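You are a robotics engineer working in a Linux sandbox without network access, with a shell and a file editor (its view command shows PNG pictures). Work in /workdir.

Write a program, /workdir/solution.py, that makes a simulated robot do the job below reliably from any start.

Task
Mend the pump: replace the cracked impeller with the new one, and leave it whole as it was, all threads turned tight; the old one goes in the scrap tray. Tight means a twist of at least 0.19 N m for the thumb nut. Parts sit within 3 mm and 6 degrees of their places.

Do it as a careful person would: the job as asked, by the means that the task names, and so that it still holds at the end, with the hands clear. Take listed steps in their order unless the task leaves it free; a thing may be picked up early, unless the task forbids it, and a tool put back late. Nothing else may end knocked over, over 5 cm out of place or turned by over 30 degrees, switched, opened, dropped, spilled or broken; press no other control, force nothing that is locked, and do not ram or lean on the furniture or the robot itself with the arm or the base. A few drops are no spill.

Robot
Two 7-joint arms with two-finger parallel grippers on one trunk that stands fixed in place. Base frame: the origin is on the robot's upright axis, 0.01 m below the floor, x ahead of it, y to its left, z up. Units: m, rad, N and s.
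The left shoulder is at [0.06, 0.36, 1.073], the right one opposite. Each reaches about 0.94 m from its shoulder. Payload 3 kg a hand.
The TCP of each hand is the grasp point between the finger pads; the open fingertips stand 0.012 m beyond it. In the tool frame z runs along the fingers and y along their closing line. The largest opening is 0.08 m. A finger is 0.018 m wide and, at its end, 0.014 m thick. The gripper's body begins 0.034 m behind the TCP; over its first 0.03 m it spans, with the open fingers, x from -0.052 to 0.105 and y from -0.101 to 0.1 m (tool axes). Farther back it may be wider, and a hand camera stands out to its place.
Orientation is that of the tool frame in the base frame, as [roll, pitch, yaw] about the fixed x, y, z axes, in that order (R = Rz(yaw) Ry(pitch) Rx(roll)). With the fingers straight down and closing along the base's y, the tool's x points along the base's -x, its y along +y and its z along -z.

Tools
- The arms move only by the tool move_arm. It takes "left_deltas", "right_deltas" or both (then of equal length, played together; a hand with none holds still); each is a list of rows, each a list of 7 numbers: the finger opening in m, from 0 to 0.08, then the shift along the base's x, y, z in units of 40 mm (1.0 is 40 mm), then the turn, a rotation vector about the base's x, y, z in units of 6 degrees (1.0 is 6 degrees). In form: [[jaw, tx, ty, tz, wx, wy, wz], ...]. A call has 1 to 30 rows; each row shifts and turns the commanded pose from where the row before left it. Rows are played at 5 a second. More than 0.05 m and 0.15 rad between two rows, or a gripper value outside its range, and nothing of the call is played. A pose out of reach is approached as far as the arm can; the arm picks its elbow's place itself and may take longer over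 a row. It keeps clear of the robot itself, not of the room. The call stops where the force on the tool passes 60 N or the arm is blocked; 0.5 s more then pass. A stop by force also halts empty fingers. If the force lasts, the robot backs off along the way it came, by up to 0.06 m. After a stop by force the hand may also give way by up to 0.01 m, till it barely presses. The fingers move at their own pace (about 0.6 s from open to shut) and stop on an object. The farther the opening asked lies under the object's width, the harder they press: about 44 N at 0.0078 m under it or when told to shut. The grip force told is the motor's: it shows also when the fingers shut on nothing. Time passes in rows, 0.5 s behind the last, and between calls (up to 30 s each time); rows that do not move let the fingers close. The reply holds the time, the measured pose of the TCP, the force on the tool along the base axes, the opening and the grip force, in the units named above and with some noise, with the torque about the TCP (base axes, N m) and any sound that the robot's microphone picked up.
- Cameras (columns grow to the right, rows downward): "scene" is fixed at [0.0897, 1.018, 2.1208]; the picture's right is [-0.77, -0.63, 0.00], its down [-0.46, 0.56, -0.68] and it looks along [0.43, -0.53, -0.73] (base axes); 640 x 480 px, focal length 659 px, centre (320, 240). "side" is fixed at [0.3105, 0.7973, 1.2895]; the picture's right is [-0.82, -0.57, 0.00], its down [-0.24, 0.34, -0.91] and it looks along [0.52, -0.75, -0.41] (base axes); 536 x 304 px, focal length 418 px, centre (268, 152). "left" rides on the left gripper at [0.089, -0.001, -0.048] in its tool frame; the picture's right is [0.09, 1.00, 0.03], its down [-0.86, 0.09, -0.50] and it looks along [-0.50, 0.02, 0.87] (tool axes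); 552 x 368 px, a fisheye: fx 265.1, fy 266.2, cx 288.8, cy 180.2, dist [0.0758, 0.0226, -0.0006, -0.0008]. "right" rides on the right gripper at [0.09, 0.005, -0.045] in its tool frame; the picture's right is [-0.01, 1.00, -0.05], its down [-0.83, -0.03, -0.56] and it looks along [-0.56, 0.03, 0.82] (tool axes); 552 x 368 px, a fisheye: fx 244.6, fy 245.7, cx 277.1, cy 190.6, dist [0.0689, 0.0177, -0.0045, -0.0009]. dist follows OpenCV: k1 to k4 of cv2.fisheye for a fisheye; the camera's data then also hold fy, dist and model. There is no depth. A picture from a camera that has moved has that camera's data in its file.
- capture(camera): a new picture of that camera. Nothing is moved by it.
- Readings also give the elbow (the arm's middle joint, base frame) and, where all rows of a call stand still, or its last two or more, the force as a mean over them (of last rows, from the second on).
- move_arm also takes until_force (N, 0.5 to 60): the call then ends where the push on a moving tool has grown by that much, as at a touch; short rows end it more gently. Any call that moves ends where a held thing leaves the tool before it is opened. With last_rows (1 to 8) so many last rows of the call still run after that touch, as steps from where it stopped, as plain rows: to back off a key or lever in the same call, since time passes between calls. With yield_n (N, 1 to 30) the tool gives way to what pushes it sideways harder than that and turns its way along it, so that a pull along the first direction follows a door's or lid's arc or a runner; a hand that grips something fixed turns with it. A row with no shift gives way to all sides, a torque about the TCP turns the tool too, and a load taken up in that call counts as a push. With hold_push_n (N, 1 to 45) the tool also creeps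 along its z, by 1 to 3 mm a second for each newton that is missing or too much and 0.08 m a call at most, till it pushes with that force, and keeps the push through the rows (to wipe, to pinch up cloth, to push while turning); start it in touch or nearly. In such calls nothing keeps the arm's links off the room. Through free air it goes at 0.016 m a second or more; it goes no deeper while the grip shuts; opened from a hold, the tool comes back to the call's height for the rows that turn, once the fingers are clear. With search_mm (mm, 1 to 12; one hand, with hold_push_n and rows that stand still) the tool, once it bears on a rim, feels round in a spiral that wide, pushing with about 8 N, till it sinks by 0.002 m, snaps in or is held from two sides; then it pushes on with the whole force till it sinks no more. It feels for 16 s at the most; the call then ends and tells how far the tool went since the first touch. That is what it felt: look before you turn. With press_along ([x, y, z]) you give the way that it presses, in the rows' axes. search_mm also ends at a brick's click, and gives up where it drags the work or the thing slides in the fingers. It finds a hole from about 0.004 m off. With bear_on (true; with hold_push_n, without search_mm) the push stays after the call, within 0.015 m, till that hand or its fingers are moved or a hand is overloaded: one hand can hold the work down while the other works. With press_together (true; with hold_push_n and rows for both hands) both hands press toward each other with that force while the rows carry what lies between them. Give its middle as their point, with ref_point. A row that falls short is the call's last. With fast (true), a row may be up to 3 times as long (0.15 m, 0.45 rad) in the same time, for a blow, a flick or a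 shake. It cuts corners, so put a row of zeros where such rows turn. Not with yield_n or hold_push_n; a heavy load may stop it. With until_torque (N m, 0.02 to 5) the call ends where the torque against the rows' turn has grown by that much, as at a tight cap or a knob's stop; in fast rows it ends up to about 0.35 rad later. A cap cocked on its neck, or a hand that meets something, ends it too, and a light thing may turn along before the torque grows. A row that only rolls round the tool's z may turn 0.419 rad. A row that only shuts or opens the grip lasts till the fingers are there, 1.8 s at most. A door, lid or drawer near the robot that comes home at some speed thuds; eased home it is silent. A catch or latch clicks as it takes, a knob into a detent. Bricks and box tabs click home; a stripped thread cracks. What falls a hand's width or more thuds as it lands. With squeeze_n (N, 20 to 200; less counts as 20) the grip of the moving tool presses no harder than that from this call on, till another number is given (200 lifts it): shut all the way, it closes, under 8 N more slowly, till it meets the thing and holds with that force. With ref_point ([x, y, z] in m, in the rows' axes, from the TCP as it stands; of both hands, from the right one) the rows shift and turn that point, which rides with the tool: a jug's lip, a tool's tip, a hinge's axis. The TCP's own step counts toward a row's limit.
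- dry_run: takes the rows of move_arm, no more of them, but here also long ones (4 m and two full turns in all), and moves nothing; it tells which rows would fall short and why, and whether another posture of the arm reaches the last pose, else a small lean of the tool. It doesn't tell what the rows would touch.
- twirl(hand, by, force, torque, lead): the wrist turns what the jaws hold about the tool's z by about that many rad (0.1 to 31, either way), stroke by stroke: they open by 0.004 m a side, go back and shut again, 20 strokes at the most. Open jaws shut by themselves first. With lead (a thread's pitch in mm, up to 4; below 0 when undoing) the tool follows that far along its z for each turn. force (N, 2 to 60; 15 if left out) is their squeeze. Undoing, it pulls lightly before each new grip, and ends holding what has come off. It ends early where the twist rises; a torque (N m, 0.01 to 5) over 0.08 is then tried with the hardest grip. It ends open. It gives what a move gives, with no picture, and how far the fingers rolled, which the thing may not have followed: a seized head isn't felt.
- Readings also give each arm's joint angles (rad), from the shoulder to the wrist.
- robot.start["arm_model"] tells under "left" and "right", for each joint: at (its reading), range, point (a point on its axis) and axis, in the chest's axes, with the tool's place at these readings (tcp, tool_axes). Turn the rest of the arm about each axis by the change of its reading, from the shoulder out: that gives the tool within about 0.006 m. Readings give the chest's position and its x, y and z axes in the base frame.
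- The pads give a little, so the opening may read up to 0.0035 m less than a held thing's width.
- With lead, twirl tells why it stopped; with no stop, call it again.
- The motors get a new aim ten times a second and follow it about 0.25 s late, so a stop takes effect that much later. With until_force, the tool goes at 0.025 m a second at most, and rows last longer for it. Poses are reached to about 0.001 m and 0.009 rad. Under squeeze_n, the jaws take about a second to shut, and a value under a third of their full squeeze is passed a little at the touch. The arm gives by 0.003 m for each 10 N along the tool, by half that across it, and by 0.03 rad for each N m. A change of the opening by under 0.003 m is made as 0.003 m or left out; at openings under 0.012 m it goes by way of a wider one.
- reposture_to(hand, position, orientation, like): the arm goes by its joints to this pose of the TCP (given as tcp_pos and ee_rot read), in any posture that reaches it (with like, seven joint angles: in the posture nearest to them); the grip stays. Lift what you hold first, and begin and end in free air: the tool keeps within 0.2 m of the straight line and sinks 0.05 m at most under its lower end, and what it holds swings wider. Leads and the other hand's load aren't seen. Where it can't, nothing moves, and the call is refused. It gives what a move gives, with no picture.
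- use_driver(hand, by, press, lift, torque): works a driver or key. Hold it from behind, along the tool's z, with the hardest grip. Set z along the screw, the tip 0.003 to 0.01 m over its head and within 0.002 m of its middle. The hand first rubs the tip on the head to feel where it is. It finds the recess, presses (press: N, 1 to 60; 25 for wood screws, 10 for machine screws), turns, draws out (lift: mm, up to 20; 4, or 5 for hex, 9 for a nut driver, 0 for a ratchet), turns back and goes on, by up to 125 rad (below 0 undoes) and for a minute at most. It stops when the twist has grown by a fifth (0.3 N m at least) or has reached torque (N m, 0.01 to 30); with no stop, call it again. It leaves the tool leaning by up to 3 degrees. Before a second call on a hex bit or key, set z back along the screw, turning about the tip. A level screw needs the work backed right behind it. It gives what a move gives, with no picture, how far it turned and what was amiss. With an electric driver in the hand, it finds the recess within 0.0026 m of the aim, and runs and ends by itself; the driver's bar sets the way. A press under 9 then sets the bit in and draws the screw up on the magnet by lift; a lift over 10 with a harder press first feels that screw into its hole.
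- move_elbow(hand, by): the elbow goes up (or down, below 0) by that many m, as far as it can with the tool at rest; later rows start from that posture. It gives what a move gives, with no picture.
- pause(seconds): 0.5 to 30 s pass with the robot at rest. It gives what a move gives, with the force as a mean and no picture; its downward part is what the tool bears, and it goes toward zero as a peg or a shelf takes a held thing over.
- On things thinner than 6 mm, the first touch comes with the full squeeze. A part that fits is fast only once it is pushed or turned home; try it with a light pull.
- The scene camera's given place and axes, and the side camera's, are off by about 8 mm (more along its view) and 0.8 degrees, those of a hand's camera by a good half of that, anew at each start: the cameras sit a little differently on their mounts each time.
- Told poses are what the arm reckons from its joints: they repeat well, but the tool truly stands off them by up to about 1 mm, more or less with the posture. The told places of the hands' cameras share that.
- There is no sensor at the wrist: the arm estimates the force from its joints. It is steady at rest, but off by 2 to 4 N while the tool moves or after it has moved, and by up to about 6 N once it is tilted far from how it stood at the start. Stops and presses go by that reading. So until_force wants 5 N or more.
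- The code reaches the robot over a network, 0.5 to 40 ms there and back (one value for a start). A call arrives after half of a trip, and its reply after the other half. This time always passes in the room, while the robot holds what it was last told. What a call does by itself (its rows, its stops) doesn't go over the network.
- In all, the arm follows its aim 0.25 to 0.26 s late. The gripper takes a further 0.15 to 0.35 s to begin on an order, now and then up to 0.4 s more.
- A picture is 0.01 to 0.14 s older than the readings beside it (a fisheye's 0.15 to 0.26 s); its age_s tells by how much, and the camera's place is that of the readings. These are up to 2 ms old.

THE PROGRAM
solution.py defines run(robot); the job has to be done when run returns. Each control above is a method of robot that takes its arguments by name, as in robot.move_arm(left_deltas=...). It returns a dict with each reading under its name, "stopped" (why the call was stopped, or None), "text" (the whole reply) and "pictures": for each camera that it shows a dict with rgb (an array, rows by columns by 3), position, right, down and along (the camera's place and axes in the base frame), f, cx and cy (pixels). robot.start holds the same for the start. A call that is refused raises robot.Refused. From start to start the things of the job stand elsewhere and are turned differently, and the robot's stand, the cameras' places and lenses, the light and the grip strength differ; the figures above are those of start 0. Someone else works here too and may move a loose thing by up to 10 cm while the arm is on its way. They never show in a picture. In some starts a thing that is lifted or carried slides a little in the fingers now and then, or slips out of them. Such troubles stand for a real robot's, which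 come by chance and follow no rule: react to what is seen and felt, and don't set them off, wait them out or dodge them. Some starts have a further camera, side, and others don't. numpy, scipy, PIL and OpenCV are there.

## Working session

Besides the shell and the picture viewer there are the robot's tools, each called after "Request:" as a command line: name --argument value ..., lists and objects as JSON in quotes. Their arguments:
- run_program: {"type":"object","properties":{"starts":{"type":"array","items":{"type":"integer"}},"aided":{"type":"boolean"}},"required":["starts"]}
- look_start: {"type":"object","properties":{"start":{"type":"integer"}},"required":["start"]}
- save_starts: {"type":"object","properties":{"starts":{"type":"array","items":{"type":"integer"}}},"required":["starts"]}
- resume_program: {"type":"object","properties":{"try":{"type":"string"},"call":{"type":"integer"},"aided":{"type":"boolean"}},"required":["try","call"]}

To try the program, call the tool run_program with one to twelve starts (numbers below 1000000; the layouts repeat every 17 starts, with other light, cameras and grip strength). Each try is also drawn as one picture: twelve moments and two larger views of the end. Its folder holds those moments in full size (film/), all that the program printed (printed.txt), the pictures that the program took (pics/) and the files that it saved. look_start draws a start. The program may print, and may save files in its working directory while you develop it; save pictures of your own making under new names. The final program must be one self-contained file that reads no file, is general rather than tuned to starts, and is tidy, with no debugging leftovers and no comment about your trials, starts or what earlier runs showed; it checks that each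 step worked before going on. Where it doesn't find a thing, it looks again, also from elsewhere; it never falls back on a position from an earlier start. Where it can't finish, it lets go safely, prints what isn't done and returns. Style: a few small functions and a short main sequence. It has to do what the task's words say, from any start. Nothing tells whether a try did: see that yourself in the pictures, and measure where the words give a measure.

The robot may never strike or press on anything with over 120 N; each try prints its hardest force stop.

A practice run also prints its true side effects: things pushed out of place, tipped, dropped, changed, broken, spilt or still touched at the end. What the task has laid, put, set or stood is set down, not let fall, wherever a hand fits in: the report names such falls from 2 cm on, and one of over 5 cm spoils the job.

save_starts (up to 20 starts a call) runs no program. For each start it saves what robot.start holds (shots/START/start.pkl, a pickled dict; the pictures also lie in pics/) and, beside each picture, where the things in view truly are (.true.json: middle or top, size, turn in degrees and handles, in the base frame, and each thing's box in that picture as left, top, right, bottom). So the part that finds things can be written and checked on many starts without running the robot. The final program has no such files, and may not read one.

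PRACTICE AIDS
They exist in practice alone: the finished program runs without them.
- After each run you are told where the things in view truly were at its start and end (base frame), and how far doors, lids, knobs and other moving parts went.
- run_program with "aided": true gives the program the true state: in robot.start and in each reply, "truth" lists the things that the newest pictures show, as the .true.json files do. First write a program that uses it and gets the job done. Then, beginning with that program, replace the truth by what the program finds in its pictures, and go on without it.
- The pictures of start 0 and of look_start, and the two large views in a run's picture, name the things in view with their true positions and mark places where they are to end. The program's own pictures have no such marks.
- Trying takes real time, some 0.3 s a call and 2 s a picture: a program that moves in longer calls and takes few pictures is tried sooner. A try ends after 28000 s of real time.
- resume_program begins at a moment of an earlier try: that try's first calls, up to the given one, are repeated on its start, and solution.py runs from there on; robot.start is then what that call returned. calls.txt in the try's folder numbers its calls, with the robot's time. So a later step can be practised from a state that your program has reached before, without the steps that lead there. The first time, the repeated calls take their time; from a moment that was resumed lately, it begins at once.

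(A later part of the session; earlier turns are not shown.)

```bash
    for cost, pose in choices:
        if tilt_of(pose) > STEEPEST or cost > best[0] or not arm.reaches(pose) or not arm.reaches(backed_off(pose, 0.03)):
            continue
        points, before = placed(hand, pose), placed(hand, backed_off(pose, 0.03))
        room = obstacles.room(np.vstack([points, before, before + 0.02 * UP, before + 0.04 * UP])).min()
        on_board = local(points, bench.board)
        overhang = max(on_board[:, 0].max() - bench.board_half[0], abs(on_board[:, 1]).max() - bench.board_half[1], 0)
        cost += (200 * max(0.025 - arm.slack(pose), 0) + 200 * max(0.02 - room, 0) + 600 * overhang ** 2
                 + 0.3 * abs(wrap(pose[5] - arm.bearing(pose))))
        if room > 0.004 and on_board[:, 2].min() > -BOARD_THICKNESS and cost < best[0]:
            best = cost, pose
    return best


def grasps(bench, part, leans):
    """(cost, hand pose) round a part's axis, raised clear of what it lies on. Leans that can't be set down upright cost most."""
    level, hand = max(part.foot(part.pose), bench.floor(part.pose[:3])), hand_points(part)
    for lean, yaw, clearance in product(leans, YAWS, (0.002, 0.005)):
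        pose = leaned(compose(part.pose, pose_at(part.grip_height * UP, yaw)), lean)
        lift = max(level + clearance - placed(hand, pose)[:, 2].min(), 0)
        if lift < 0.003 + 0.0125 * tilt_of(part.pose) / np.pi + 0.006 * abs(np.sin(lean)):
            yield 2 * abs(lean) + 10 * max(lean - 0.85, -0.55 - lean, 0) + 200 * lift, raised(pose, lift)


def best_grasp(bench, arm, part, leans=LEANS):
    """The hand's pose to take a loose part, along the part's axis if that can be done; None if there is no way."""
    straight = easiest(bench, arm, part, grasps(bench, part, [0]))[1]
    return easiest(bench, arm, part, grasps(bench, part, leans))[1] if straight is None else straight


def landings(part, hold, places, tips):
    """(cost, hand pose) at which a part, held so, touches down on one of the places when tipped by one of these angles."""
    for tip in sorted(tips, key=abs):
        hand = leaned(inverse(hold), tip)
        tipped = compose(hand, hold)
        hand = hand - pose_at([*placed(part.shape[0].middle, tipped)[:2], part.foot(tipped)])
        for (rank, place), yaw in product(enumerate(places), YAWS if tilt_of(hand) < STEEPEST else []):
            yield 0.1 * rank + 8 * abs(tip) + 3 * abs(yaw) * (not part.round), raised(compose(turned(place, yaw), hand), 0.002)


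def best_landing(bench, arm, part, hold, places):
    upright = easiest(bench, arm, part, landings(part, hold, places, [0]))
    return easiest(bench, arm, part, landings(part, hold, places, LEANS)) if upright[1] is None else upright


def free_places(bench, part, arms):
    """Clear, flat places for a part in easy reach of these arms, the nearest first. A tumbled part gets more room."""
    points = grid_round(bench.board[:3] - [0.08, 0, 0], bench.board_half[0] + 0.08, bench.board_half[1], 0.01).reshape(-1, 3)
    obstacles, outside = Obstacles(bench, part), bench.off_board(points)
    low, high = (obstacles.room(points + level * UP) for level in (bench.board[2] + 0.003, bench.pump.pose[2] - 0.002))
    points[:, 2] = bench.floor(points)
    cost = apart(points.T, part.pose) + sum(3 * np.maximum(apart(points.T, arm.shoulder) - 0.72, 0) for arm in arms)
    cost += 3 * np.maximum(local(points, bench.board)[:, 0] - bench.board_half[0] / 3, 0)
    if tilt_of(part.pose) > STEEPEST:
        cost += 3 * (np.maximum(0.14 - high, 0) + np.maximum(0.11 - low, 0)) + 2 * abs(apart(points.T, arms[0].shoulder) - 0.58)
    cost[(abs(outside) < part.radius + 0.012) | (low < part.radius + 0.035) | (high < 0.07)] = np.inf
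    places = []
    while len(places) < 10 and np.isfinite(cost.min()):
        places.append(pose_at(points[cost.argmin()], bench.pump.pose[5]))
        cost[apart(points.T, places[-1]) < 0.025] = np.inf
    return places


def tray_places(bench, part):
    play = np.maximum(bench.tray.shape[0].plan[2] - part.radius - 0.011, 0)
    corners = sorted(product((0, -1, 1), repeat=2), key=np.linalg.norm)
    return [compose(bench.tray.pose, pose_at([*play * corner, TRAY_FLOOR])) for corner in corners]


# ---------------------------------------------------------------- holding and carrying

def close_on(arm, part, pose):
    """Come down round the part from just short of it, and grip it."""
    arm.settle(backed_off(pose, 0.03), 0.0015)
    if arm.lower(pose, back=axes_of(pose)[:, 2]) > 0.004:
        raise Trouble(f"the fingers don't get round the {part.name}")
    arm.settle(pose, 0.0008)
    arm.grip(0)
    if not arm.holds(part):
        raise Trouble(f"the {part.name} isn't between the fingers")


def check_hold(arm):
    """See how the load sits in the fingers, where it may have slid down. Returns the view, with the load as a blind."""
    part, view, expected = arm.load, arm.look(), compose(arm.pose, arm.hold)
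    seen = fit(part.shape, expected, [view], [0.002, 0.002, 0.0005, 0.01, 0.01, 0.05], (6, 4, 3, 2, 2))
    slid = likeliest(fit(part.shape, raised(expected, -slide), [view], [0.003, 0.003, 0.003, 0.1, 0.1, 0.1])
                     for slide in np.arange(0, 0.017, 0.004))
    if slid.likeness > seen.likeness + 0.07:
        seen = slid
    if seen.likeness > MAYBE:
        arm.hold = compose(inverse(arm.pose), seen.pose)
    view.blinds += [(solid, compose(arm.pose, arm.hold)) for solid in part.shape]
    return view


def carry(bench, arm, goal):
    """Take the load to the goal, no higher than it has to go to pass over things."""
    obstacles, corners, goal = Obstacles(bench, arm.load), corners_of(arm.load.shape), arm.unwound(goal)
    box = list(product(*np.linspace(corners.min(axis=0), corners.max(axis=0), 7).T))
    points = np.vstack([hand_points(arm.load), placed(np.array(box), arm.hold)])
    path = np.linspace(arm.aim, goal, int(max(apart(arm.aim, goal) / 0.02, np.linalg.norm((goal - arm.aim)[3:]) / 0.12)) + 2)
    heights = []
    for pose in path:
        at = placed(points, pose)
        heights.append(pose[2] + max(obstacles.rise(at, 0.012), bench.board[2] + 0.04 - at[:, 2].min()))
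    heights = [max(arm.aim[2], heights[0]), *np.max([heights[:-2], heights[1:-1], heights[2:]], axis=0), max(goal[2], heights[-1])]
    path[:, 2] = np.minimum(np.maximum.accumulate(heights), np.maximum.accumulate(heights[::-1])[::-1])
    arm.follow([path[0], *path, path[-1], goal])


def release(arm):
    """Ease the grip, so that the load comes to rest between the fingers, then open and rise."""
    arm.load, width = None, float(arm.read("width"))
    arm.grip(width + 0.005)
    arm.grip(width + 0.012)
    arm.move(arm.within_reach(raised(arm.aim, 0.03)), step=0.008)


def set_down(bench, arm, places):
    """Lower the load on to the easiest of the places till it is felt to rest, and let go."""
    part = arm.load
    pose = best_landing(bench, arm, part, arm.hold, places)[1]
    if pose is None:
        raise Trouble(f"the place for the {part.name} is out of reach")
    level = part.foot(compose(pose, arm.hold))
    carry(bench, arm, raised(pose, 0.025))
    check_hold(arm)
    if arm.lower(raised(pose, level - 0.002 - part.foot(compose(pose, arm.hold))), 0.014) > 0.012:
        raise Trouble(f"something is in the way of the {part.name}")
    part.pose = compose(arm.pose, arm.hold)
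    release(arm)
EOF
cat > dev/p6_job.py <<'EOF'


# ---------------------------------------------------------------- threads

PITCH, THREAD_LENGTH, TIGHT = 0.001, 0.006, 0.19
SWING = 0.82  # either way; farther, the fingers would meet the cover's tube
UNDO, DO_UP = 1, -1


def along_thread(middle, start, end, count):
    return [turned(raised(middle, angle * PITCH / (2 * np.pi)), angle) for angle in np.linspace(start, end, count + 1)]


def stroke(nut, middle, way, jaw=0.0, steps=4):
    """Stops that open the fingers, swing them back, close them to this jaw and turn them on."""
    back = along_thread(middle, way * SWING, -way * SWING, 4)
    on = along_thread(middle, -way * SWING, way * SWING, steps)
    return [(nut.grip_width + 0.009, pose) for pose in back] + [(jaw, pose) for pose in on]


def spin(arm, nut, middle, way, squeeze):
    """Three strokes about the middle pose. Returns that pose, moved to where the nut draws the hand."""
    arm.move(along_thread(middle, 0, way * SWING, 1)[1])
    if arm.play(3 * stroke(nut, middle, way), squeeze_n=squeeze) or not arm.holds(nut):
        raise Trouble(f"the fingers lost the {nut.name}")
    return middle + pose_at((arm.pose - arm.aim)[:3] * [0.6, 0.6, 0])


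def comes_free(arm, unloaded):
    """Try a light pull; a nut that follows it without bringing the pump's weight is lifted off its stud."""
    aim, height = arm.aim, arm.pose[2]
    arm.move(raised(aim, 0.003), step=0.002)
    return (arm.pose[2] - height > 0.0018 and not arm.move(raised(aim, 0.006), step=0.002, until_force=TOUCH + 2)
            and arm.read("force")[2] > unloaded - TOUCH)


def unscrew(arm, nut, middle):
    unloaded = arm.read("force")[2]
    for _ in range(13):
        middle = spin(arm, nut, middle, UNDO, HARDEST)
        hold = pose_at((nut.pose[2] + THREAD_LENGTH - arm.pose[2]) * UP)
        if comes_free(arm, unloaded):
            return hold
    raise Trouble(f"the {nut.name} doesn't come off")


def felt_stroke(arm, nut, middle, jaw):
    """A tightening stroke in small steps; yields the twist after each."""
    stops = stroke(nut, middle, DO_UP, jaw, 13)
    arm.play(stops[:-13], squeeze_n=HARDEST)
    for stop in stops[-13:]:
        arm.play([stop])
        yield arm.read("wrist_torque")[2]


def screw_tight(arm, nut, middle):
    """Run the nut down lightly, then turn it till it resists with a good margin over tight, or the pads slip on it."""
    for _ in range(round(THREAD_LENGTH / PITCH * np.pi / SWING / 3)):
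        middle = spin(arm, nut, middle, DO_UP, 30)
    arm.move(along_thread(middle, 0, -SWING, 1)[1])
    idle = np.mean(list(felt_stroke(arm, nut, middle, nut.grip_width + 0.009)))
    firm_strokes = 0
    for _ in range(12):
        twists, most = [], 0
        for twist in felt_stroke(arm, nut, middle, 0.0):
            twists.append(twist - idle)
            most = max(most, sum(twists[-5:]) / 5)
            if most > 1.6 * TIGHT:
                return
        firm_strokes += most > 1.1 * TIGHT
        if firm_strokes == 3:
            return
    raise Trouble(f"the {nut.name} doesn't turn tight")


# ---------------------------------------------------------------- taking and seating parts

def grip_mounted(bench, part, yaw, height):
    arm, pose = bench.arms[0], pose_at([*part.pose[:2], bench.seat_of(part)[2] + height], yaw)
    arm.jaw = part.grip_width + 0.009
    arm.travel(raised(pose, 0.03), bench.ceiling)
    close_on(arm, part, pose)
    return arm.unwound(pose)


def take_off(bench, part):
    arm = bench.arms[0]
    if part in bench.nuts:
        middle = grip_mounted(bench, part, working_yaw(bench, part), FINGERTIP + THREAD_LENGTH + 0.0015)
        part.pose[2] = bench.seat_of(part)[2]
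        arm.hold, clear = unscrew(arm, part, middle), raised(arm.aim, 0.006)
        path = [clear, turned(raised(clear, 0.006), -SWING)]
    else:
        grip_mounted(bench, part, working_yaw(bench, part), part.grip_height)
        arm.hold, path = compose(inverse(arm.pose), part.pose), [raised(arm.aim, 0.026)]
    arm.load, part.mounted, part.tight = part, False, False
    arm.move(*path, step=0.006)


def pick_up(bench, arm, part):
    if arm is not bench.arms[0]:
        if not arm.mount.any():
            calibrate(bench, arm, [0.001, 0.001, 0, 0, 0, 0.01, 0, 0, 0])
        locate(bench, arm, part)
    pose = best_grasp(bench, arm, part)
    if pose is None:
        raise Trouble(f"the {part.name} is out of reach")
    chosen = compose(inverse(part.pose), pose)
    arm.jaw = part.grip_width + 0.016
    arm.travel(backed_off(pose, 0.03), bench.ceiling)
    view = arm.look()
    part.pose = fit(part.shape, part.pose, [*part.views, view], NEARLY).pose
    if Match(view, part.shape, part.pose, 3).likeness() < MAYBE:
        raise Trouble(f"the {part.name} has moved")
    close_on(arm, part, pose_at(compose(part.pose, chosen), pose[5], pose[3:5]))
    arm.load, arm.hold = part, compose(inverse(arm.pose), part.pose)
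    arm.move(raised(arm.aim, 0.004), backed_off(arm.aim, 0.025), step=0.006)


def take(bench, arm, part):
    if part.mounted:
        take_off(bench, part)
    else:
        pick_up(bench, arm, part)
    check_hold(arm)


def move_clear(bench, part, for_arm):
    """Have whichever arm can take the part put it on a free place for the given arm, as upright as it can."""
    arm = next((arm for arm in bench.arms if part.mounted or best_grasp(bench, arm, part) is not None), None)
    if arm is None:
        raise Trouble(f"the {part.name} is out of reach")
    take(bench, arm, part)
    set_down(bench, arm, free_places(bench, part, [arm, for_arm]))


def insert(bench, part):
    """Put the load down in its seat, or a nut on the start of its thread, feeling for the stud or shaft if need be."""
    arm, is_nut = bench.arms[0], part in bench.nuts

    def hand_at(point):
        yaw = compose(arm.pose, arm.hold)[5]
        yaw = working_yaw(bench, part) + arm.hold[5] if part.round else yaw + wrap(bench.pump.pose[5] - yaw, np.pi)
        return compose(pose_at(point, yaw), inverse(arm.hold))

    carry(bench, arm, hand_at([*bench.seat_of(part)[:2], bench.pump.pose[2] + STUD_HEIGHT + 0.012 + part.radius / 4]))
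    view = check_hold(arm)
    confirm_pump(bench, view)
    seat, entry = bench.seat_of(part), STUD_HEIGHT
    if is_nut:
        stud = drum(0.0029, 0, STUDS[0].high - PLATE_HEIGHT).changed(bench.scale)
        seat = raised(fit([stud], seat, [view], [0.0007, 0.0007], (3, 2, 2)).pose, THREAD_LENGTH)
        entry -= PLATE_HEIGHT + THREAD_LENGTH
    pose = hand_at(seat)
    arm.settle(raised(pose, entry + 0.005), 0.00035)
    if arm.lower(pose, 0.004) > entry / 2:
        arm.play([(0, arm.aim)] * 3, hold_push_n=8, search_mm=3)
        if arm.lower(pose, 0.004) > entry / 2:
            raise Trouble(f"the {part.name} doesn't go into its seat")
    arm.load, part.mounted, part.pose = None, True, compose(arm.pose, arm.hold)


def shift_pump(bench, shift):
    """Lift the closed pump a little by its tube and move it."""
    arm = bench.arms[0]
    start = grip_mounted(bench, bench.cover, working_yaw(bench, bench.nuts[0]), bench.cover.grip_height)
    end = start + pose_at(shift)
    if not arm.move(raised(start, 0.012), raised(end, 0.012), step=0.004):
        arm.lower(end)
    bench.pump.pose, bench.pump.views = bench.pump.pose + pose_at(shift), []
    release(arm)


# ---------------------------------------------------------------- steps
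# Each step looks first. It tells that its goal is met, or else does one thing toward it.

def handy(bench, part):
    return tilt_of(part.pose) < 0.35 and best_grasp(bench, bench.arms[0], part, []) is not None


def draw_near(bench, pump):
    """The arm has to work on both nuts without being stretched straight."""
    inspect(bench, bench.cover)
    arm = bench.arms[0]
    slack = min(arm.slack(raised(bench.seat_of(nut), 0.05)) for nut in bench.nuts)
    if slack > 0.018:
        return True
    if bench.pump_home is None:
        bench.pump_home = pump.pose
    shift_pump(bench, heading(arm.bearing(pump.pose)) * (slack - 0.03))


def put_back(bench, pump):
    inspect(bench, bench.cover)
    if bench.pump_home is None or not 0.008 < apart(bench.pump_home, pump.pose) < 0.07:
        return True
    shift_pump(bench, (bench.pump_home - pump.pose)[:3])


def put_aside(bench, part):
    inspect(bench, part)
    if part.pose[2] < bench.board[2] + 0.03 and handy(bench, part):
        return True
    move_clear(bench, part, bench.arms[0])


def scrap(bench, part):
    locate(bench, bench.arms[0], bench.tray)
    inspect(bench, part)
    middle = local(placed(part.shape[0].middle, part.pose), bench.tray.pose)
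    if np.all(abs(middle[:2]) < bench.tray.shape[0].plan[2] - part.radius * 0.8) and middle[2] < TRAY_HEIGHT + 0.005:
        return True
    places = tray_places(bench, part)
    costs = [best_landing(bench, arm, part, pose_at(-part.grip_height * UP), places)[0] for arm in bench.arms]
    arm = bench.arms[int(costs[1] + 6 < costs[0])]
    if (arm is bench.arms[0]) if part.mounted else (best_grasp(bench, arm, part) is not None):
        take(bench, arm, part)
        set_down(bench, arm, places)
    else:
        move_clear(bench, part, arm)


def mount(bench, part):
    inspect(bench, part)
    arm = bench.arms[0]
    if part.mounted and (part.tight or part not in bench.nuts):
        return True
    if not part.mounted and not handy(bench, part):
        return move_clear(bench, part, arm)
    take(bench, arm, part)
    insert(bench, part)
    if part in bench.nuts:
        height = bench.seat_of(part)[2] + FINGERTIP + THREAD_LENGTH
        arm.move(turned(arm.aim, -SWING))
        arm.grip(part.grip_width + 0.009)
        screw_tight(arm, part, arm.unwound(pose_at([*part.pose[:2], height], working_yaw(bench, part))))
        part.tight = True
    release(arm)


def free_hands(bench):
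    """Set down what is held, open the fingers and rise clear."""
    for arm in bench.arms:
        if arm.load:
            places = free_places(bench, arm.load, [arm])
            set_down(bench, arm, [place for place in places if apart(place, arm.aim) > 0.05])
        elif arm.aim[2] < bench.ceiling:
            arm.grip(float(arm.read("width")) + 0.008)
            arm.follow([backed_off(arm.aim, 0.02)])
        arm.travel(raised(arm.aim, max(bench.ceiling - arm.aim[2], 0)), bench.ceiling)


def pursue(bench, step, part):
    """Repeat a step till its goal is met. After a trouble, free the hands first; give up on one that keeps coming."""
    troubles, hands_busy = [], False
    for _ in range(16):
        try:
            if hands_busy:
                free_hands(bench)
                hands_busy = False
            if troubles and troubles.count(troubles[-1]) > 4:
                break
            if step(bench, part):
                return True
        except Trouble as trouble:
            print(f"Trouble: {trouble}.")
            troubles, hands_busy = [*troubles, str(trouble)], True
    return False


def withdraw(bench, _):
    free_hands(bench)
    bench.call(None)
    return True


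def run(robot):
    bench = Bench(robot)
    steps = [(take_stock, bench.pump), (draw_near, bench.pump),
             *[(put_aside, part) for part in (*bench.nuts, bench.cover)], (scrap, bench.old),
             *[(mount, part) for part in (bench.new, bench.cover, *bench.nuts)], (put_back, bench.pump)]
    while steps and pursue(bench, *steps[0]):
        steps.pop(0)
    pursue(bench, withdraw, None)
    undone = [f"{step.__name__.replace('_', ' ')} ({part.name})" for step, part in steps]
    print(f"Not done: {', '.join(undone)}." if undone else "The pump is mended.")
EOF
python - <<'EOF'
p='/workdir/dev/tail.py'; s=open(p).read()
a=s.index("for _n in 'take_stock"); b=s.index("_look = Arm.look")
s=s[:a]+'''for _n in 'take_stock survey calibrate feel_height locate pick_up set_down take_off put_aside scrap insert mount shift_pump free_hands unscrew screw_tight close_on check_hold inspect move_clear draw_near put_back carry topple'.split(): _trace(None, _n)
for _n in 'best_grasp best_landing comes_free'.split(): _trace(None, _n, True, 3)
_trace(Arm, 'lower', True, 1)
_fit = fit
def fit(shape, pose, views, *a, **k):
    r = _fit(shape, pose, views, *a, **k)
    if not _S.get('quiet') and (r[1] > .25 or len(a) > 1 or a[0][0] != .003): _log('fit', _f(views), _f(r[0]), 'd', _f(r[0][:3] - pose[:3]), 'L %.2f' % r[1])
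    return r
def _hush(name):
    f = globals()[name]
    def w(*a, **k):
        _S['quiet'] = 1; t = _tm.process_time(); r = f(*a, **k); _S['quiet'] = 0
        _log(name, *map(_f, a[1:3]), _f(r), 'cpu %.0f' % (_tm.process_time() - t)); return r
    globals()[name] = w
for _n in 'sight_tray sight_pump sight_part'.split(): _hush(_n)
'''+s[b:]
s=s.replace("    if g is not None: g[name] = w","    w.__name__ = name\n    if g is not None: g[name] = w")
s=s.replace("(p.name, p.pose, p.seat)","(p.name, p.pose, p.mounted)")
s=s.replace("hold=self.hold)","hold=self.hold, tray=b.tray.shape[0].plan[2], first=b.arms[0].side)")
open(p,'w').write(s)
p='/workdir/dev/lib.py'; s=open(p).read()
s+='''
import types,os
def bench_of(v):
    st=v.d['state']; start=pickle.load(open(sorted(glob.glob('/workdir/shots/*/start.pkl'))[0],'rb'))
    b=Bench(types.SimpleNamespace(start=start)); b.resize(st['scale']); b.board,b.board_half=st['board'],st['half']
    for p,(n,pose,m) in zip((b.pump,b.tray,*b.pump_parts),st['parts']):
        p.pose=pose; p.mounted=bool(m) if isinstance(m,(bool,np.bool_)) else m is not None
    b.tray.shape=[block(*2*np.array(st.get('tray',[.045,.062])),0,.022)]
    b.arms.sort(key=lambda a:a.side!=st.get('first',v.side))
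    return b
'''
open(p,'w').write(s)
EOF
cat > dev/t6.py <<'EOF'
from lib import *
import re,time
cases=[]
for d in sorted(glob.glob('/workdir/runs/013_start*')):
    k=0
    for l in open(d+'/log.txt'):
        if 'DROP' in l: k+=1
        m=re.search(r'DROP (\w+).* v(\d+) landed.*foot (\S+) .*tilt (\d+) \[(.*)\]',l)
        if m and int(m[3])>-100: cases.append((d,m[1],int(m[2]),int(m[4]),np.array(m[5].split(),float),k-1))
def work(case):
    d,name,n,tilt,c,k=case
    high,*views=[loadv(f'{d}/v{k:03d}.pkl') for k in (n,n+1,n+2)]; b=bench_of(views[0]); part=[*b.nuts,b.cover,b.old][k]
    out='%s %-7s v%d true %3d'%(d[-7:],name,n,tilt)
    for vs,grid in ((views,grid_round(c+[.02,.03,0],.14,.14)),([high],grid_round(b.board[:3] - [0.1, 0, 0], *(b.board_half + [0.18, 0.2])))):
        t=time.process_time(); best=sight_part(b,part,vs,grid)
        if best.pose is None: out+=' | none'; continue
        err=(placed(corners_of(part.shape)[:,2].max()/2*UP,best.pose)-c)*1e3
        out+=' | %3.0f err %s L %.2f %.0fs'%(np.degrees(tilt_of(best.pose)),err.round(0).astype(int),best.likeness,time.process_time()-t)
        if len(vs)>1:
            part.pose=best.pose; t=time.process_time(); g=best_grasp(b,b.arms[0],part)
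            if g is None: out+=' NOGRASP'; continue
            hold=compose(inverse(g),part.pose); cost,l=best_landing(b,b.arms[0],part,hold,free_places(b,part,b.arms[:1]))
            out+=' hand %.0f'%np.degrees(tilt_of(g))+(' NOLAND' if l is None else ' -> %.0f left %.0f c%.0f %.0fs'%(np.degrees(tilt_of(l)),np.degrees(tilt_of(compose(l,hold))),cost,time.process_time()-t))
    return out
if __name__=='__main__':
    from multiprocessing import Pool
    for r in Pool(2).imap(work,[c for c in cases if len(sys.argv)<2 or c[1] in sys.argv[1:]]): print(r,flush=True)
EOF
dev/build.sh; OMP_NUM_THREADS=1 python dev/t6.py
```

```text
1354 solution.py
_start0 nut     v15 true 180 | 178 err [0 1 0] L 0.67 6s hand 35 -> 52 left 92 c14 1s | 176 err [ 2  1 -8] L 0.80 1s
_start0 nut     v20 true 180 | 178 err [0 0 0] L 0.65 6s hand 34 -> 52 left 92 c13 1s | 172 err [  5  -6 -15] L 0.64 3s
_start0 cover   v25 true  11 |  10 err [0 0 1] L 0.86 2s hand 10 -> 0 left 0 c0 0s |  11 err [0 0 2] L 0.91 2s
_start0 cracked v30 true  11 |  11 err [0 0 0] L 0.79 1s hand 11 -> 0 left 0 c0 0s |  11 err [ 1  0 -1] L 0.85 1s
_start1 nut     v15 true 180 |  17 err [-1  0 -3] L 0.71 1s hand 35 -> 44 left 8 c1 1s | 178 err [ 1  0 -1] L 0.84 1s
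_start1 nut     v20 true 180 | 179 err [ 0 -1  0] L 0.70 2s hand 36 -> 52 left 92 c14 1s | 174 err [ 3 -3 -8] L 0.81 1s
_start1 cover   v25 true 180 | 180 err [0 0 1] L 0.95 5s hand 52 -> 56 left 72 c11 1s | 180 err [0 0 1] L 0.98 2s
_start1 cracked v30 true 125 | 126 err [0 1 1] L 0.86 1s hand 22 -> 52 left 64 c10 1s | 126 err [0 1 1] L 0.86 1s
start11 nut     v15 true   0 |   1 err [1 0 0] L 0.83 1s hand 5 -> 4 left 0 c0 1s |  22 err [ 2 -4 -4] L 0.54 1s
start12 nut     v18 true   0 |   4 err [1 1 1] L 0.89 2s hand 45 -> 48 left 0 c1 1s |  17 err [ 5  1 -7] L 0.97 1s
start12 nut     v23 true   0 |   1 err [1 0 1] L 0.86 2s hand 1 -> 0 left 0 c0 0s |  14 err [ 2  2 -2] L 0.97 1s
start12 cover   v32 true   0 |   0 err [ 0  0 -1] L 0.78 2s hand 0 -> 0 left 0 c0 0s |  94 err [ 87 102 152] L 0.10 3s
start12 cracked v37 true   0 |   0 err [1 0 0] L 0.83 1s hand 0 -> 0 left 0 c0 0s |   0 err [ 1 -1 -1] L 0.70 1s
start13 nut     v20 true   0 |   1 err [0 0 0] L 0.70 4s hand 1 -> 0 left 0 c0 0s | 137 err [178 210 -82] L 0.48 3s
start14 nut     v16 true 180 | 180 err [ 0 -1  0] L 0.60 6s hand 36 -> 52 left 92 c13 1s | 177 err [ 0 -1 -1] L 0.80 1s
start14 nut     v21 true 180 | 125 err [ 78 100  16] L 0.28 6s hand 39 -> 52 left 36 c6 1s | 125 err [ 91 -38   9] L 0.45 3s
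start14 cover   v30 true   8 |   8 err [0 0 0] L 0.91 2s hand 8 -> 0 left 0 c0 0s |   9 err [1 0 0] L 0.98 2s
start14 cracked v35 true  56 | 129 err [114 169 -93] L 0.36 7s NOGRASP | 127 err [150 196 -83] L 0.38 4s
start15 nut     v15 true   0 |   6 err [ 0 -1  0] L 0.91 1s hand 36 -> 36 left 0 c0 1s |  17 err [ 5 -1 -9] L 0.97 1s
start15 nut     v20 true   0 |   3 err [0 0 1] L 0.90 1s hand 3 -> 0 left 0 c0 0s |  18 err [ 2  4 -8] L 0.97 1s
_start4 nut     v16 true   0 |   5 err [0 0 1] L 0.86 1s hand 35 -> 40 left 0 c1 1s |  16 err [ 4 -2 -6] L 0.97 1s
_start4 nut     v21 true   0 |   6 err [0 0 1] L 0.87 1s NOGRASP |  51 err [   9 -218    2] L 0.43 3s
_start4 cover   v30 true  13 |  13 err [0 0 0] L 0.89 2s hand 13 -> 0 left 0 c0 0s |  13 err [0 0 0] L 0.91 2s
_start4 cracked v35 true 124 | 125 err [0 0 2] L 0.76 1s hand 13 -> 56 left 76 c11 1s |  18 err [ 41 211   3] L 0.37 4s
_start5 nut     v15 true 180 | 179 err [ 1 -1  1] L 0.73 1s hand 35 -> 52 left 92 c14 1s | 179 err [ 2 -1 -3] L 0.75 1s
_start6 nut     v15 true 180 | 179 err [0 1 1] L 0.66 6s hand 35 -> 52 left 92 c14 1s |  12 err [  3   1 -12] L 0.85 1s
_start7 nut     v16 true   0 |   1 err [ 1 -2  1] L 0.88 1s hand 1 -> 0 left 0 c0 0s |  10 err [ 1 -1 -1] L 0.96 1s
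_start7 nut     v21 true 142 | 142 err [ 1 -2  1] L 0.78 1s hand 30 -> 56 left 116 c17 1s | 145 err [ 2 -1 -5] L 0.77 1s
_start7 cover   v26 true   7 |   7 err [ 0 -1  0] L 0.93 2s hand 7 -> 0 left 0 c0 0s | 105 err [205 203  22] L 0.41 5s
_start7 cracked v31 true   0 |   0 err [ 0 -1  1] L 0.68 7s hand 0 -> 0 left 0 c0 0s |   0 err [ 0 -1  0] L 0.79 1s
```

```bash
cd /workdir && ls && ls dev && wc -l dev/p*.py dev/tail.py && cat dev/build.sh && cat dev/p1_motion.py dev/p2_vision.py
```

```text
dev
dev_v1
pics
runs
shots
solution.py
start0
v
base.py
build.sh
cal1.pkl
cal1.py
cal2.py
expA.py
expB.py
lg.sh
lib.py
list.py
mont.py
mounts.pkl
p1_motion.py
p2_vision.py
p3_arm.py
p4_bench.py
p5_handling.py
p6_job.py
t1.py
t2.py
t3.py
t4.py
t5.py
t6.py
tail.py
   92 dev/p1_motion.py
  260 dev/p2_vision.py
  132 dev/p3_arm.py
  319 dev/p4_bench.py
  184 dev/p5_handling.py
  286 dev/p6_job.py
   81 dev/tail.py
 1354 total
#!/bin/bash
# build.sh [final]
cd /workdir; cat dev/p[0-9]_*.py > solution.py
[ "$1" = final ] || cat dev/tail.py $1 >> solution.py
python -c "import solution" && wc -l solution.py
"""Replace a pump's cracked impeller: nuts off, cover off, swap, cover on, nuts tight.

A pose is [x, y, z, tilt about x, tilt about y, yaw]: first the yaw, then the tilt.
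A hand with no tilt points straight down; at yaw 0 its camera is on the robot's side.
"""
from collections import namedtuple
from itertools import product

import cv2
import numpy as np
from scipy.spatial import ConvexHull
from scipy.spatial.transform import Rotation

UP = np.array([0.0, 0.0, 1.0])


class Trouble(Exception):
    """A step cannot be completed."""


# ---------------------------------------------------------------- poses

def pose_at(point, yaw=0.0, tilt=(0.0, 0.0)):
    return np.array([*point[:3], *tilt[:2], yaw], float)


def raised(pose, height):
    return pose + [0, 0, height, 0, 0, 0]


def turned(pose, angle):
    return pose + [0, 0, 0, 0, 0, angle]


def heading(yaw):
    return np.array([np.cos(yaw), np.sin(yaw), 0.0])


def unit(vectors):
    return vectors / (np.linalg.norm(vectors, axis=-1, keepdims=True) + 1e-12)


def wrap(angle, period=2 * np.pi):
    return (angle + period / 2) % period - period / 2


def rotation(vector):
    return cv2.Rodrigues(np.float64(vector))[0]


def axes_of(pose):
    return rotation([pose[3], pose[4], 0]) @ rotation([0, 0, pose[5]])


def pose_from(point, axes):
    swing = np.array([-axes[1, 2], axes[0, 2], 0])
    sine = np.linalg.norm(swing)
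    tilt = (swing / sine if sine > 1e-9 else heading(0)) * np.arctan2(sine, axes[2, 2])
    rest = rotation(-tilt) @ axes
    return pose_at(point, np.arctan2(rest[1, 0], rest[0, 0]), tilt)


def compose(outer, inner):
    axes = axes_of(outer)
    return pose_from(outer[:3] + axes @ inner[:3], axes @ axes_of(inner))


def inverse(pose):
    axes = axes_of(pose).T
    return pose_from(-axes @ pose[:3], axes)


def leaned(pose, angle):
    """Turned about its own y axis: for a hand that is the closing line, and the camera comes on top."""
    return compose(pose, pose_at(0 * UP, 0, [0, angle]))


def placed(points, pose):
    return points @ axes_of(pose).T + pose[:3]


def local(points, pose):
    return (points - pose[:3]) @ axes_of(pose)


def tilt_of(pose):
    return np.hypot(pose[3], pose[4])


def apart(a, b):
    """Level distance between two points or poses."""
    return np.hypot(a[0] - b[0], a[1] - b[1])


# ---------------------------------------------------------------- shapes

class Solid:
    """A convex, upright piece of a thing. A flat one stands for the rim of a face or of a hole."""

    def __init__(self, plan, low, high, colour):
        self.plan, self.low, self.high, self.colour = np.array(plan), low, high, colour
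        self.corners = np.array([[x, y, z] for z in {low, high} for x, y in plan])
        self.middle = self.corners.mean(axis=0)
        self.planes = np.unique(ConvexHull(self.corners).equations.round(7), axis=0) if high > low else None

    def changed(self, scale=(1, 1, 1), shift=(0, 0, 0)):
        low, high = np.array([self.low, self.high]) * scale[2] + shift[2]
        return Solid(self.plan * scale[:2] + shift[:2], low, high, self.colour)

    def hides(self, points, eye):
        start = points @ self.planes[:, :3].T + self.planes[:, 3] + 1e-4
        slope = (eye - points) @ self.planes[:, :3].T + 1e-12
        return np.where(slope < 0, -start / slope, 0).max(axis=1) < np.where(slope > 0, -start / slope, 1).min(axis=1)

    def outline(self, eye):
        """Points of the outline as seen from the eye, and the outline's direction at each."""
        sight = unit(self.middle - eye)
        rays = (self.corners - eye) @ rotation(np.pi * unit(sight + UP + [1e-6, 0, 0]))
        ring = self.corners[cv2.convexHull(np.float32(rays[:, :2] / rays[:, 2:]), returnPoints=False)[:, 0]]
        sides = np.roll(ring, -1, axis=0) - ring
        ends = np.cumsum(np.linalg.norm(sides, axis=1))
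        way = np.linspace(0, ends[-1], int(160 * np.sqrt(ends[-1])) + 2)[1:-1]
        side = np.searchsorted(ends, way)
        along = unit(sides[side])
        return ring[side] + sides[side] - along * (ends[side] - way)[:, None], along


def drum(radius, low, high, colour=None, x=0.0):
    return Solid([radius * heading(a)[:2] + [x, 0] for a in np.radians(np.arange(0, 360, 10))], low, high, colour)


def rim(radius, height, x=0.0):
    return drum(radius, height, height, x=x)


def block(length, width, low, high, colour=None, x=0.0, y=0.0):
    return Solid(np.array([[-1, -1], [1, -1], [1, 1], [-1, 1]]) * [length / 2, width / 2] + [x, y], low, high, colour)


def corners_of(shape):
    return np.vstack([solid.corners for solid in shape])


# Proportions of the things; their real size is measured. The housing's origin is the middle of its flange.
STUD_OFFSET, STUD_HEIGHT, PLATE_HEIGHT, FLANGE_HEIGHT, CHAMBER_DEPTH = 0.0521, 0.0187, 0.0059, 0.079, 0.020
BOARD_THICKNESS, TRAY_FLOOR, TRAY_HEIGHT = 0.01, 0.004, 0.026
STUDS = [drum(0.0029, 0, 0.018, x=x) for x in (-STUD_OFFSET, STUD_OFFSET)]
HOUSING = [block(0.1337, 0.0824, -0.0047, 0, "dark"), rim(0.0333, 0), *STUDS]
UNDER_FLANGE = [block(0.158, 0.12, -FLANGE_HEIGHT, -0.073), block(0.096, 0.064, -0.073, -0.005),
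                block(0.05, 0.04, -0.026, -0.005, y=0.052)]
COVER = [block(0.1337, 0.0824, 0.0007, PLATE_HEIGHT, "pale"), drum(0.0192, PLATE_HEIGHT, 0.038), rim(0.013, 0.038),
         rim(0.013, 0.0007)]
NUT = [drum(0.01275, 0.0058, 0.016, "brass"), drum(0.0068, 0, 0.0058, "brass"), rim(0.003, 0.016), rim(0.003, 0)]


def impeller_shape(colour):
    return [drum(0.0276, 0.0012, 0.0033, colour), drum(0.0088, 0.016, 0.0355, colour), rim(0.0088, 0.0355), rim(0.003, 0)]


# ---------------------------------------------------------------- pictures

# Hue (middle and spread in degrees), then the ranges of saturation and of brightness beside the table's.
COLOURS = {
    "blue": (220, 32, 0.25, 1.0, 0.08, 9.0),
    "red": (355, 22, 0.45, 1.0, 0.15, 9.0),
    "brass": (47, 22, 0.25, 1.0, 0.12, 9.0),
    "brown": (27, 17, 0.25, 1.0, 0.04, 1.2),
    "pale": (0, 180, 0.0, 0.27, 0.45, 9.0),
    "dark": (0, 180, 0.0, 0.42, 0.01, 0.7),
}


def has_colour(rgb, name):
    hue, spread, dullest, richest, darkest, brightest = COLOURS[name]
    h, s, v = cv2.split(cv2.cvtColor(np.maximum(rgb, 1e-3), cv2.COLOR_RGB2HSV))
    glare = (v > 1.15) & (name == "brass")
    return glare | (abs(wrap(h - hue, 360)) <= spread) & (s >= dullest) & (s <= richest) & (v > darkest) & (v < brightest)


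class View:
    """A picture of a hand's fisheye camera. The mount corrects the camera's told place and axes."""

    def __init__(self, picture, hand, opening, mount):
        self.picture, self.hand, self.mount = picture, axes_of(hand), mount
        self.blinds = [(block(0.022, 0.02, -0.013, 0.03, y=side * (opening / 2 + 0.0095)), hand) for side in (-1, 1)]
        rgb = cv2.GaussianBlur(np.float32(picture["rgb"]), (0, 0), 0.7)
        light, dull = rgb.max(axis=2), rgb.min(axis=2)
        whiteness = 2 * dull - light
        self.rgb = rgb / np.maximum(np.median(rgb[whiteness >= np.percentile(whiteness, 75)], axis=0), 1)

    def eye(self, change=np.zeros(6)):
        return self.picture["position"] + self.hand @ (self.mount + change)[:3]

    def project(self, points, change=np.zeros(6)):
        lens = self.picture
        turn = rotation(self.hand @ (self.mount + change)[3:])
        rays = (points - self.eye(change)) @ (turn @ np.transpose([lens["right"], lens["down"], lens["along"]]))
        aside = np.hypot(rays[..., :1], rays[..., 1:2]) + 1e-12
        angle = np.minimum(np.arctan2(aside, rays[..., 2:]), 1.5)
        bent = angle * np.polyval([*lens["dist"][::-1], 1], angle ** 2)
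        return rays[..., :2] * bent / aside * [lens["f"], lens["fy"]] + [lens["cx"], lens["cy"]]

    def sample(self, pixels):
        return cv2.remap(self.rgb, np.float32(pixels), None, cv2.INTER_CUBIC)

    def from_above(self, grid, height):
        return self.sample(self.project(grid + height * UP))

    def shows(self, points, blinds):
        pixels = self.project(points)
        inside = np.all((pixels > 6) & (pixels < np.subtract(self.rgb.shape[1::-1], 7)), axis=1)
        hidden = [solid.hides(local(points, pose), local(self.eye(), pose))
                  for solid, pose in self.blinds + blinds if solid.planes is not None]
        return inside & ~np.any(hidden, axis=0)


class Match:
    """The visible outline of a shape in a view, and for each of its points the likeliest edge within span pixels."""

    def __init__(self, view, shape, pose, span):
        outlines = [solid.outline(local(view.eye(), pose)) for solid in shape]
        points, along = (np.vstack(column) for column in zip(*outlines))
        pixels = view.project(placed(points, pose))
        along = unit(view.project(placed(points + 1e-4 * along, pose)) - pixels)
        inward = along[:, ::-1] * [-1, 1]
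        steps = np.arange(-span - 0.75, span + 0.8, 0.25)
        across = pixels[:, None] + inward[:, None] * steps[:, None]
        before, middle, after = (view.sample(across + along[:, None] * k) for k in (-1.5, 0, 1.5))
        profile = (before + middle + after) / 3
        slope = np.linalg.norm(profile[:, 4:] - profile[:, :-4], axis=2)
        slant = np.linalg.norm(after - before, axis=2)[:, 3:-3] / 3
        peaks = (slope[:, 1:-1] > np.maximum(slope[:, 2:], slope[:, :-2])) * np.maximum(slope[:, 1:-1] - 2.5 * slant, 0)
        peaks /= profile.mean(axis=(1, 2))[:, None] + 0.3
        merit = peaks * np.exp(-(steps[3:-3] / span) ** 2)
        self.view, self.points, self.pixels, self.inward = view, points, pixels, inward
        self.colours = np.repeat([solid.colour for solid in shape], [len(outline[0]) for outline in outlines])
        self.visible = view.shows(placed(points, pose), [(solid, pose) for solid in shape])
        self.count = max(self.visible.sum(), len(points) / 4)
        self.offset = steps[3:-3][merit.argmax(axis=1)]
        self.weight = self.visible * np.clip((peaks[np.arange(len(points)), merit.argmax(axis=1)] - 0.008) / 0.025, 0, 1)

    def likeness(self):
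        """From 0 to 1: how much of the outline has an edge on it and the right colour within."""
        inside = self.view.sample((self.pixels + 3 * self.inward)[None])
        coloured = [has_colour(inside, name)[0][self.visible & (self.colours == name)] for name in COLOURS]
        on_edge = np.sum(self.weight * np.exp(-(self.offset / 1.2) ** 4)) / self.count
        return on_edge * np.mean(np.concatenate(coloured + [[0]]))


def nudged(pose, change):
    return pose_from(pose[:3] + change[:3], rotation(change[3:6]) @ axes_of(pose))


def best_change(matches, pose, freedom, change, tolerance):
    """One step toward the change of pose (6), size (3) and camera mount (6) that lays outlines on their edges."""
    def misses(change):
        moved = nudged(pose, change)
        return np.concatenate([np.sum((m.view.project(placed(m.points * (1 + change[6:9]), moved), change[9:])
                                       - m.pixels) * m.inward, axis=1) - m.offset for m in matches])

    ways = np.eye(15)[np.flatnonzero(freedom)] * np.pad(freedom, (0, 15 - len(freedom)))
    miss = misses(change)
    slopes = np.array([misses(change + 1e-3 * way) - miss for way in ways]) / 1e-3
    weighted = slopes * np.concatenate([m.weight for m in matches]) / (tolerance ** 2 + miss ** 2) / 9
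    pull = weighted @ miss + ways @ change / np.sum(ways ** 2, axis=1)
    return change - np.linalg.solve(weighted @ slopes.T + np.eye(len(ways)), pull) @ ways


Sighting = namedtuple("Sighting", "pose likeness evidence")
CERTAIN, SURE, MAYBE = 0.68, 0.5, 0.3


def fit(shape, pose, views, freedom, spans=(8, 5, 3, 2, 2)):
    """The pose near this one that suits the views best. Freedom tells how far each of its numbers may be off."""
    change = np.zeros(15)
    for span in spans:
        matches = [Match(view, shape, nudged(pose, change), span) for view in views]
        for tolerance in (span / 2, span / 4):
            change = best_change(matches, pose, freedom, change, tolerance)
    pose = nudged(pose, change)
    matches = [Match(view, shape, pose, 3) for view in views]
    likeness, count = np.average([m.likeness() for m in matches], weights=[m.count for m in matches], returned=True)
    return Sighting(pose, likeness, (likeness - MAYBE) * count)


def likeliest(sightings):
    return max(sightings, key=lambda seen: seen.evidence, default=Sighting(None, 0, -np.inf))


# ---------------------------------------------------------------- searching a picture

CELL = 0.002


def grid_round(point, half_x, half_y, cell=CELL):
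    x, y = np.meshgrid(np.arange(-half_x, half_x + cell / 2, cell), np.arange(-half_y, half_y + cell / 2, cell))
    return np.dstack([x + point[0], y + point[1], 0 * x])


def edge_field(image):
    """Two maps that tell the direction of edges, whichever side is the brighter."""
    gx, gy = (np.atleast_3d(cv2.Sobel(image, cv2.CV_32F, *order)) for order in ((1, 0), (0, 1)))
    total = np.sum(gx * gx + gy * gy, axis=2) + 0.1
    return np.sum(gx * gx - gy * gy, axis=2) / total, np.sum(2 * gx * gy, axis=2) / total


def top_face_scores(solid, image, yaws):
    """For each yaw, a map of how much the image looks like the solid's top face there."""
    field = edge_field(image)
    colour = np.float32(has_colour(image, solid.colour)) if solid.colour else np.ones_like(field[0])
    half = int(np.linalg.norm(solid.plan, axis=1).max() / CELL) + 4
    for yaw in yaws:
        corners = solid.plan @ axes_of(pose_at(UP, yaw))[:2, :2].T / CELL + half
        face = cv2.fillConvexPoly(np.zeros((2 * half + 1,) * 2, np.float32), np.int32(corners * 16), 1, shift=4)
        face = cv2.GaussianBlur(face, (0, 0), 0.7)
        border = edge_field(face)
        edges = sum(cv2.filter2D(a, -1, b) for a, b in zip(field, border)) / np.sum(np.square(border))
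        yield np.maximum(edges + 0.1, 0) * cv2.filter2D(colour, -1, face / face.sum())


def candidates(shape, view, grid, level, yaws, count):
    """(score, pose) of the places on this level where the view looks most like the upright shape."""
    scores = 1
    for solid in shape:
        if np.ptp(solid.plan, axis=0).min() > 0.02 and solid.high >= shape[0].high:
            scores = scores * np.array(list(top_face_scores(solid, view.from_above(grid, level + solid.high), yaws)))
    for _ in range(count):
        yaw, row, column = np.unravel_index(scores.argmax(), scores.shape)
        if scores.max() > 1e-4:
            yield scores.max(), pose_at(grid[row, column] + level * UP, yaws[yaw])
        scores[:, np.linalg.norm(grid - grid[row, column], axis=2) < 0.02] = 0


def postures(shape, upright, eye):
    """Ways in which the shape may lie tumbled and yet show where the upright one does."""
    sight = placed(shape[0].middle, upright) - eye
    for tilt, way in [(0, 0), (180, 0), *product((25, 55, 90, 125, 150), range(0, 360, 45))]:
        pose = pose_at(0 * UP, upright[5], np.radians(tilt) * heading(upright[5] + np.radians(way)))
        middle = placed(shape[0].middle, pose)
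        height = upright[2] + middle[2] - placed(corners_of(shape), pose)[:, 2].min()
        yield pose + pose_at(eye + sight * (height - eye[2]) / sight[2] - middle)


def largest_patch(mask):
    _, labels = cv2.connectedComponents(np.uint8(mask))
    return mask & (labels == np.bincount(labels[mask], minlength=1).argmax())


def rectangle(points, level):
    """Pose and half sides of the least rectangle round the points, with x along its short side."""
    middle, sides, angle = cv2.minAreaRect(np.float32(points[:, :2]))
    return pose_at([*middle, level], np.radians(wrap(angle + 90 * (sides[0] > sides[1]), 180))), np.sort(sides) / 2
```

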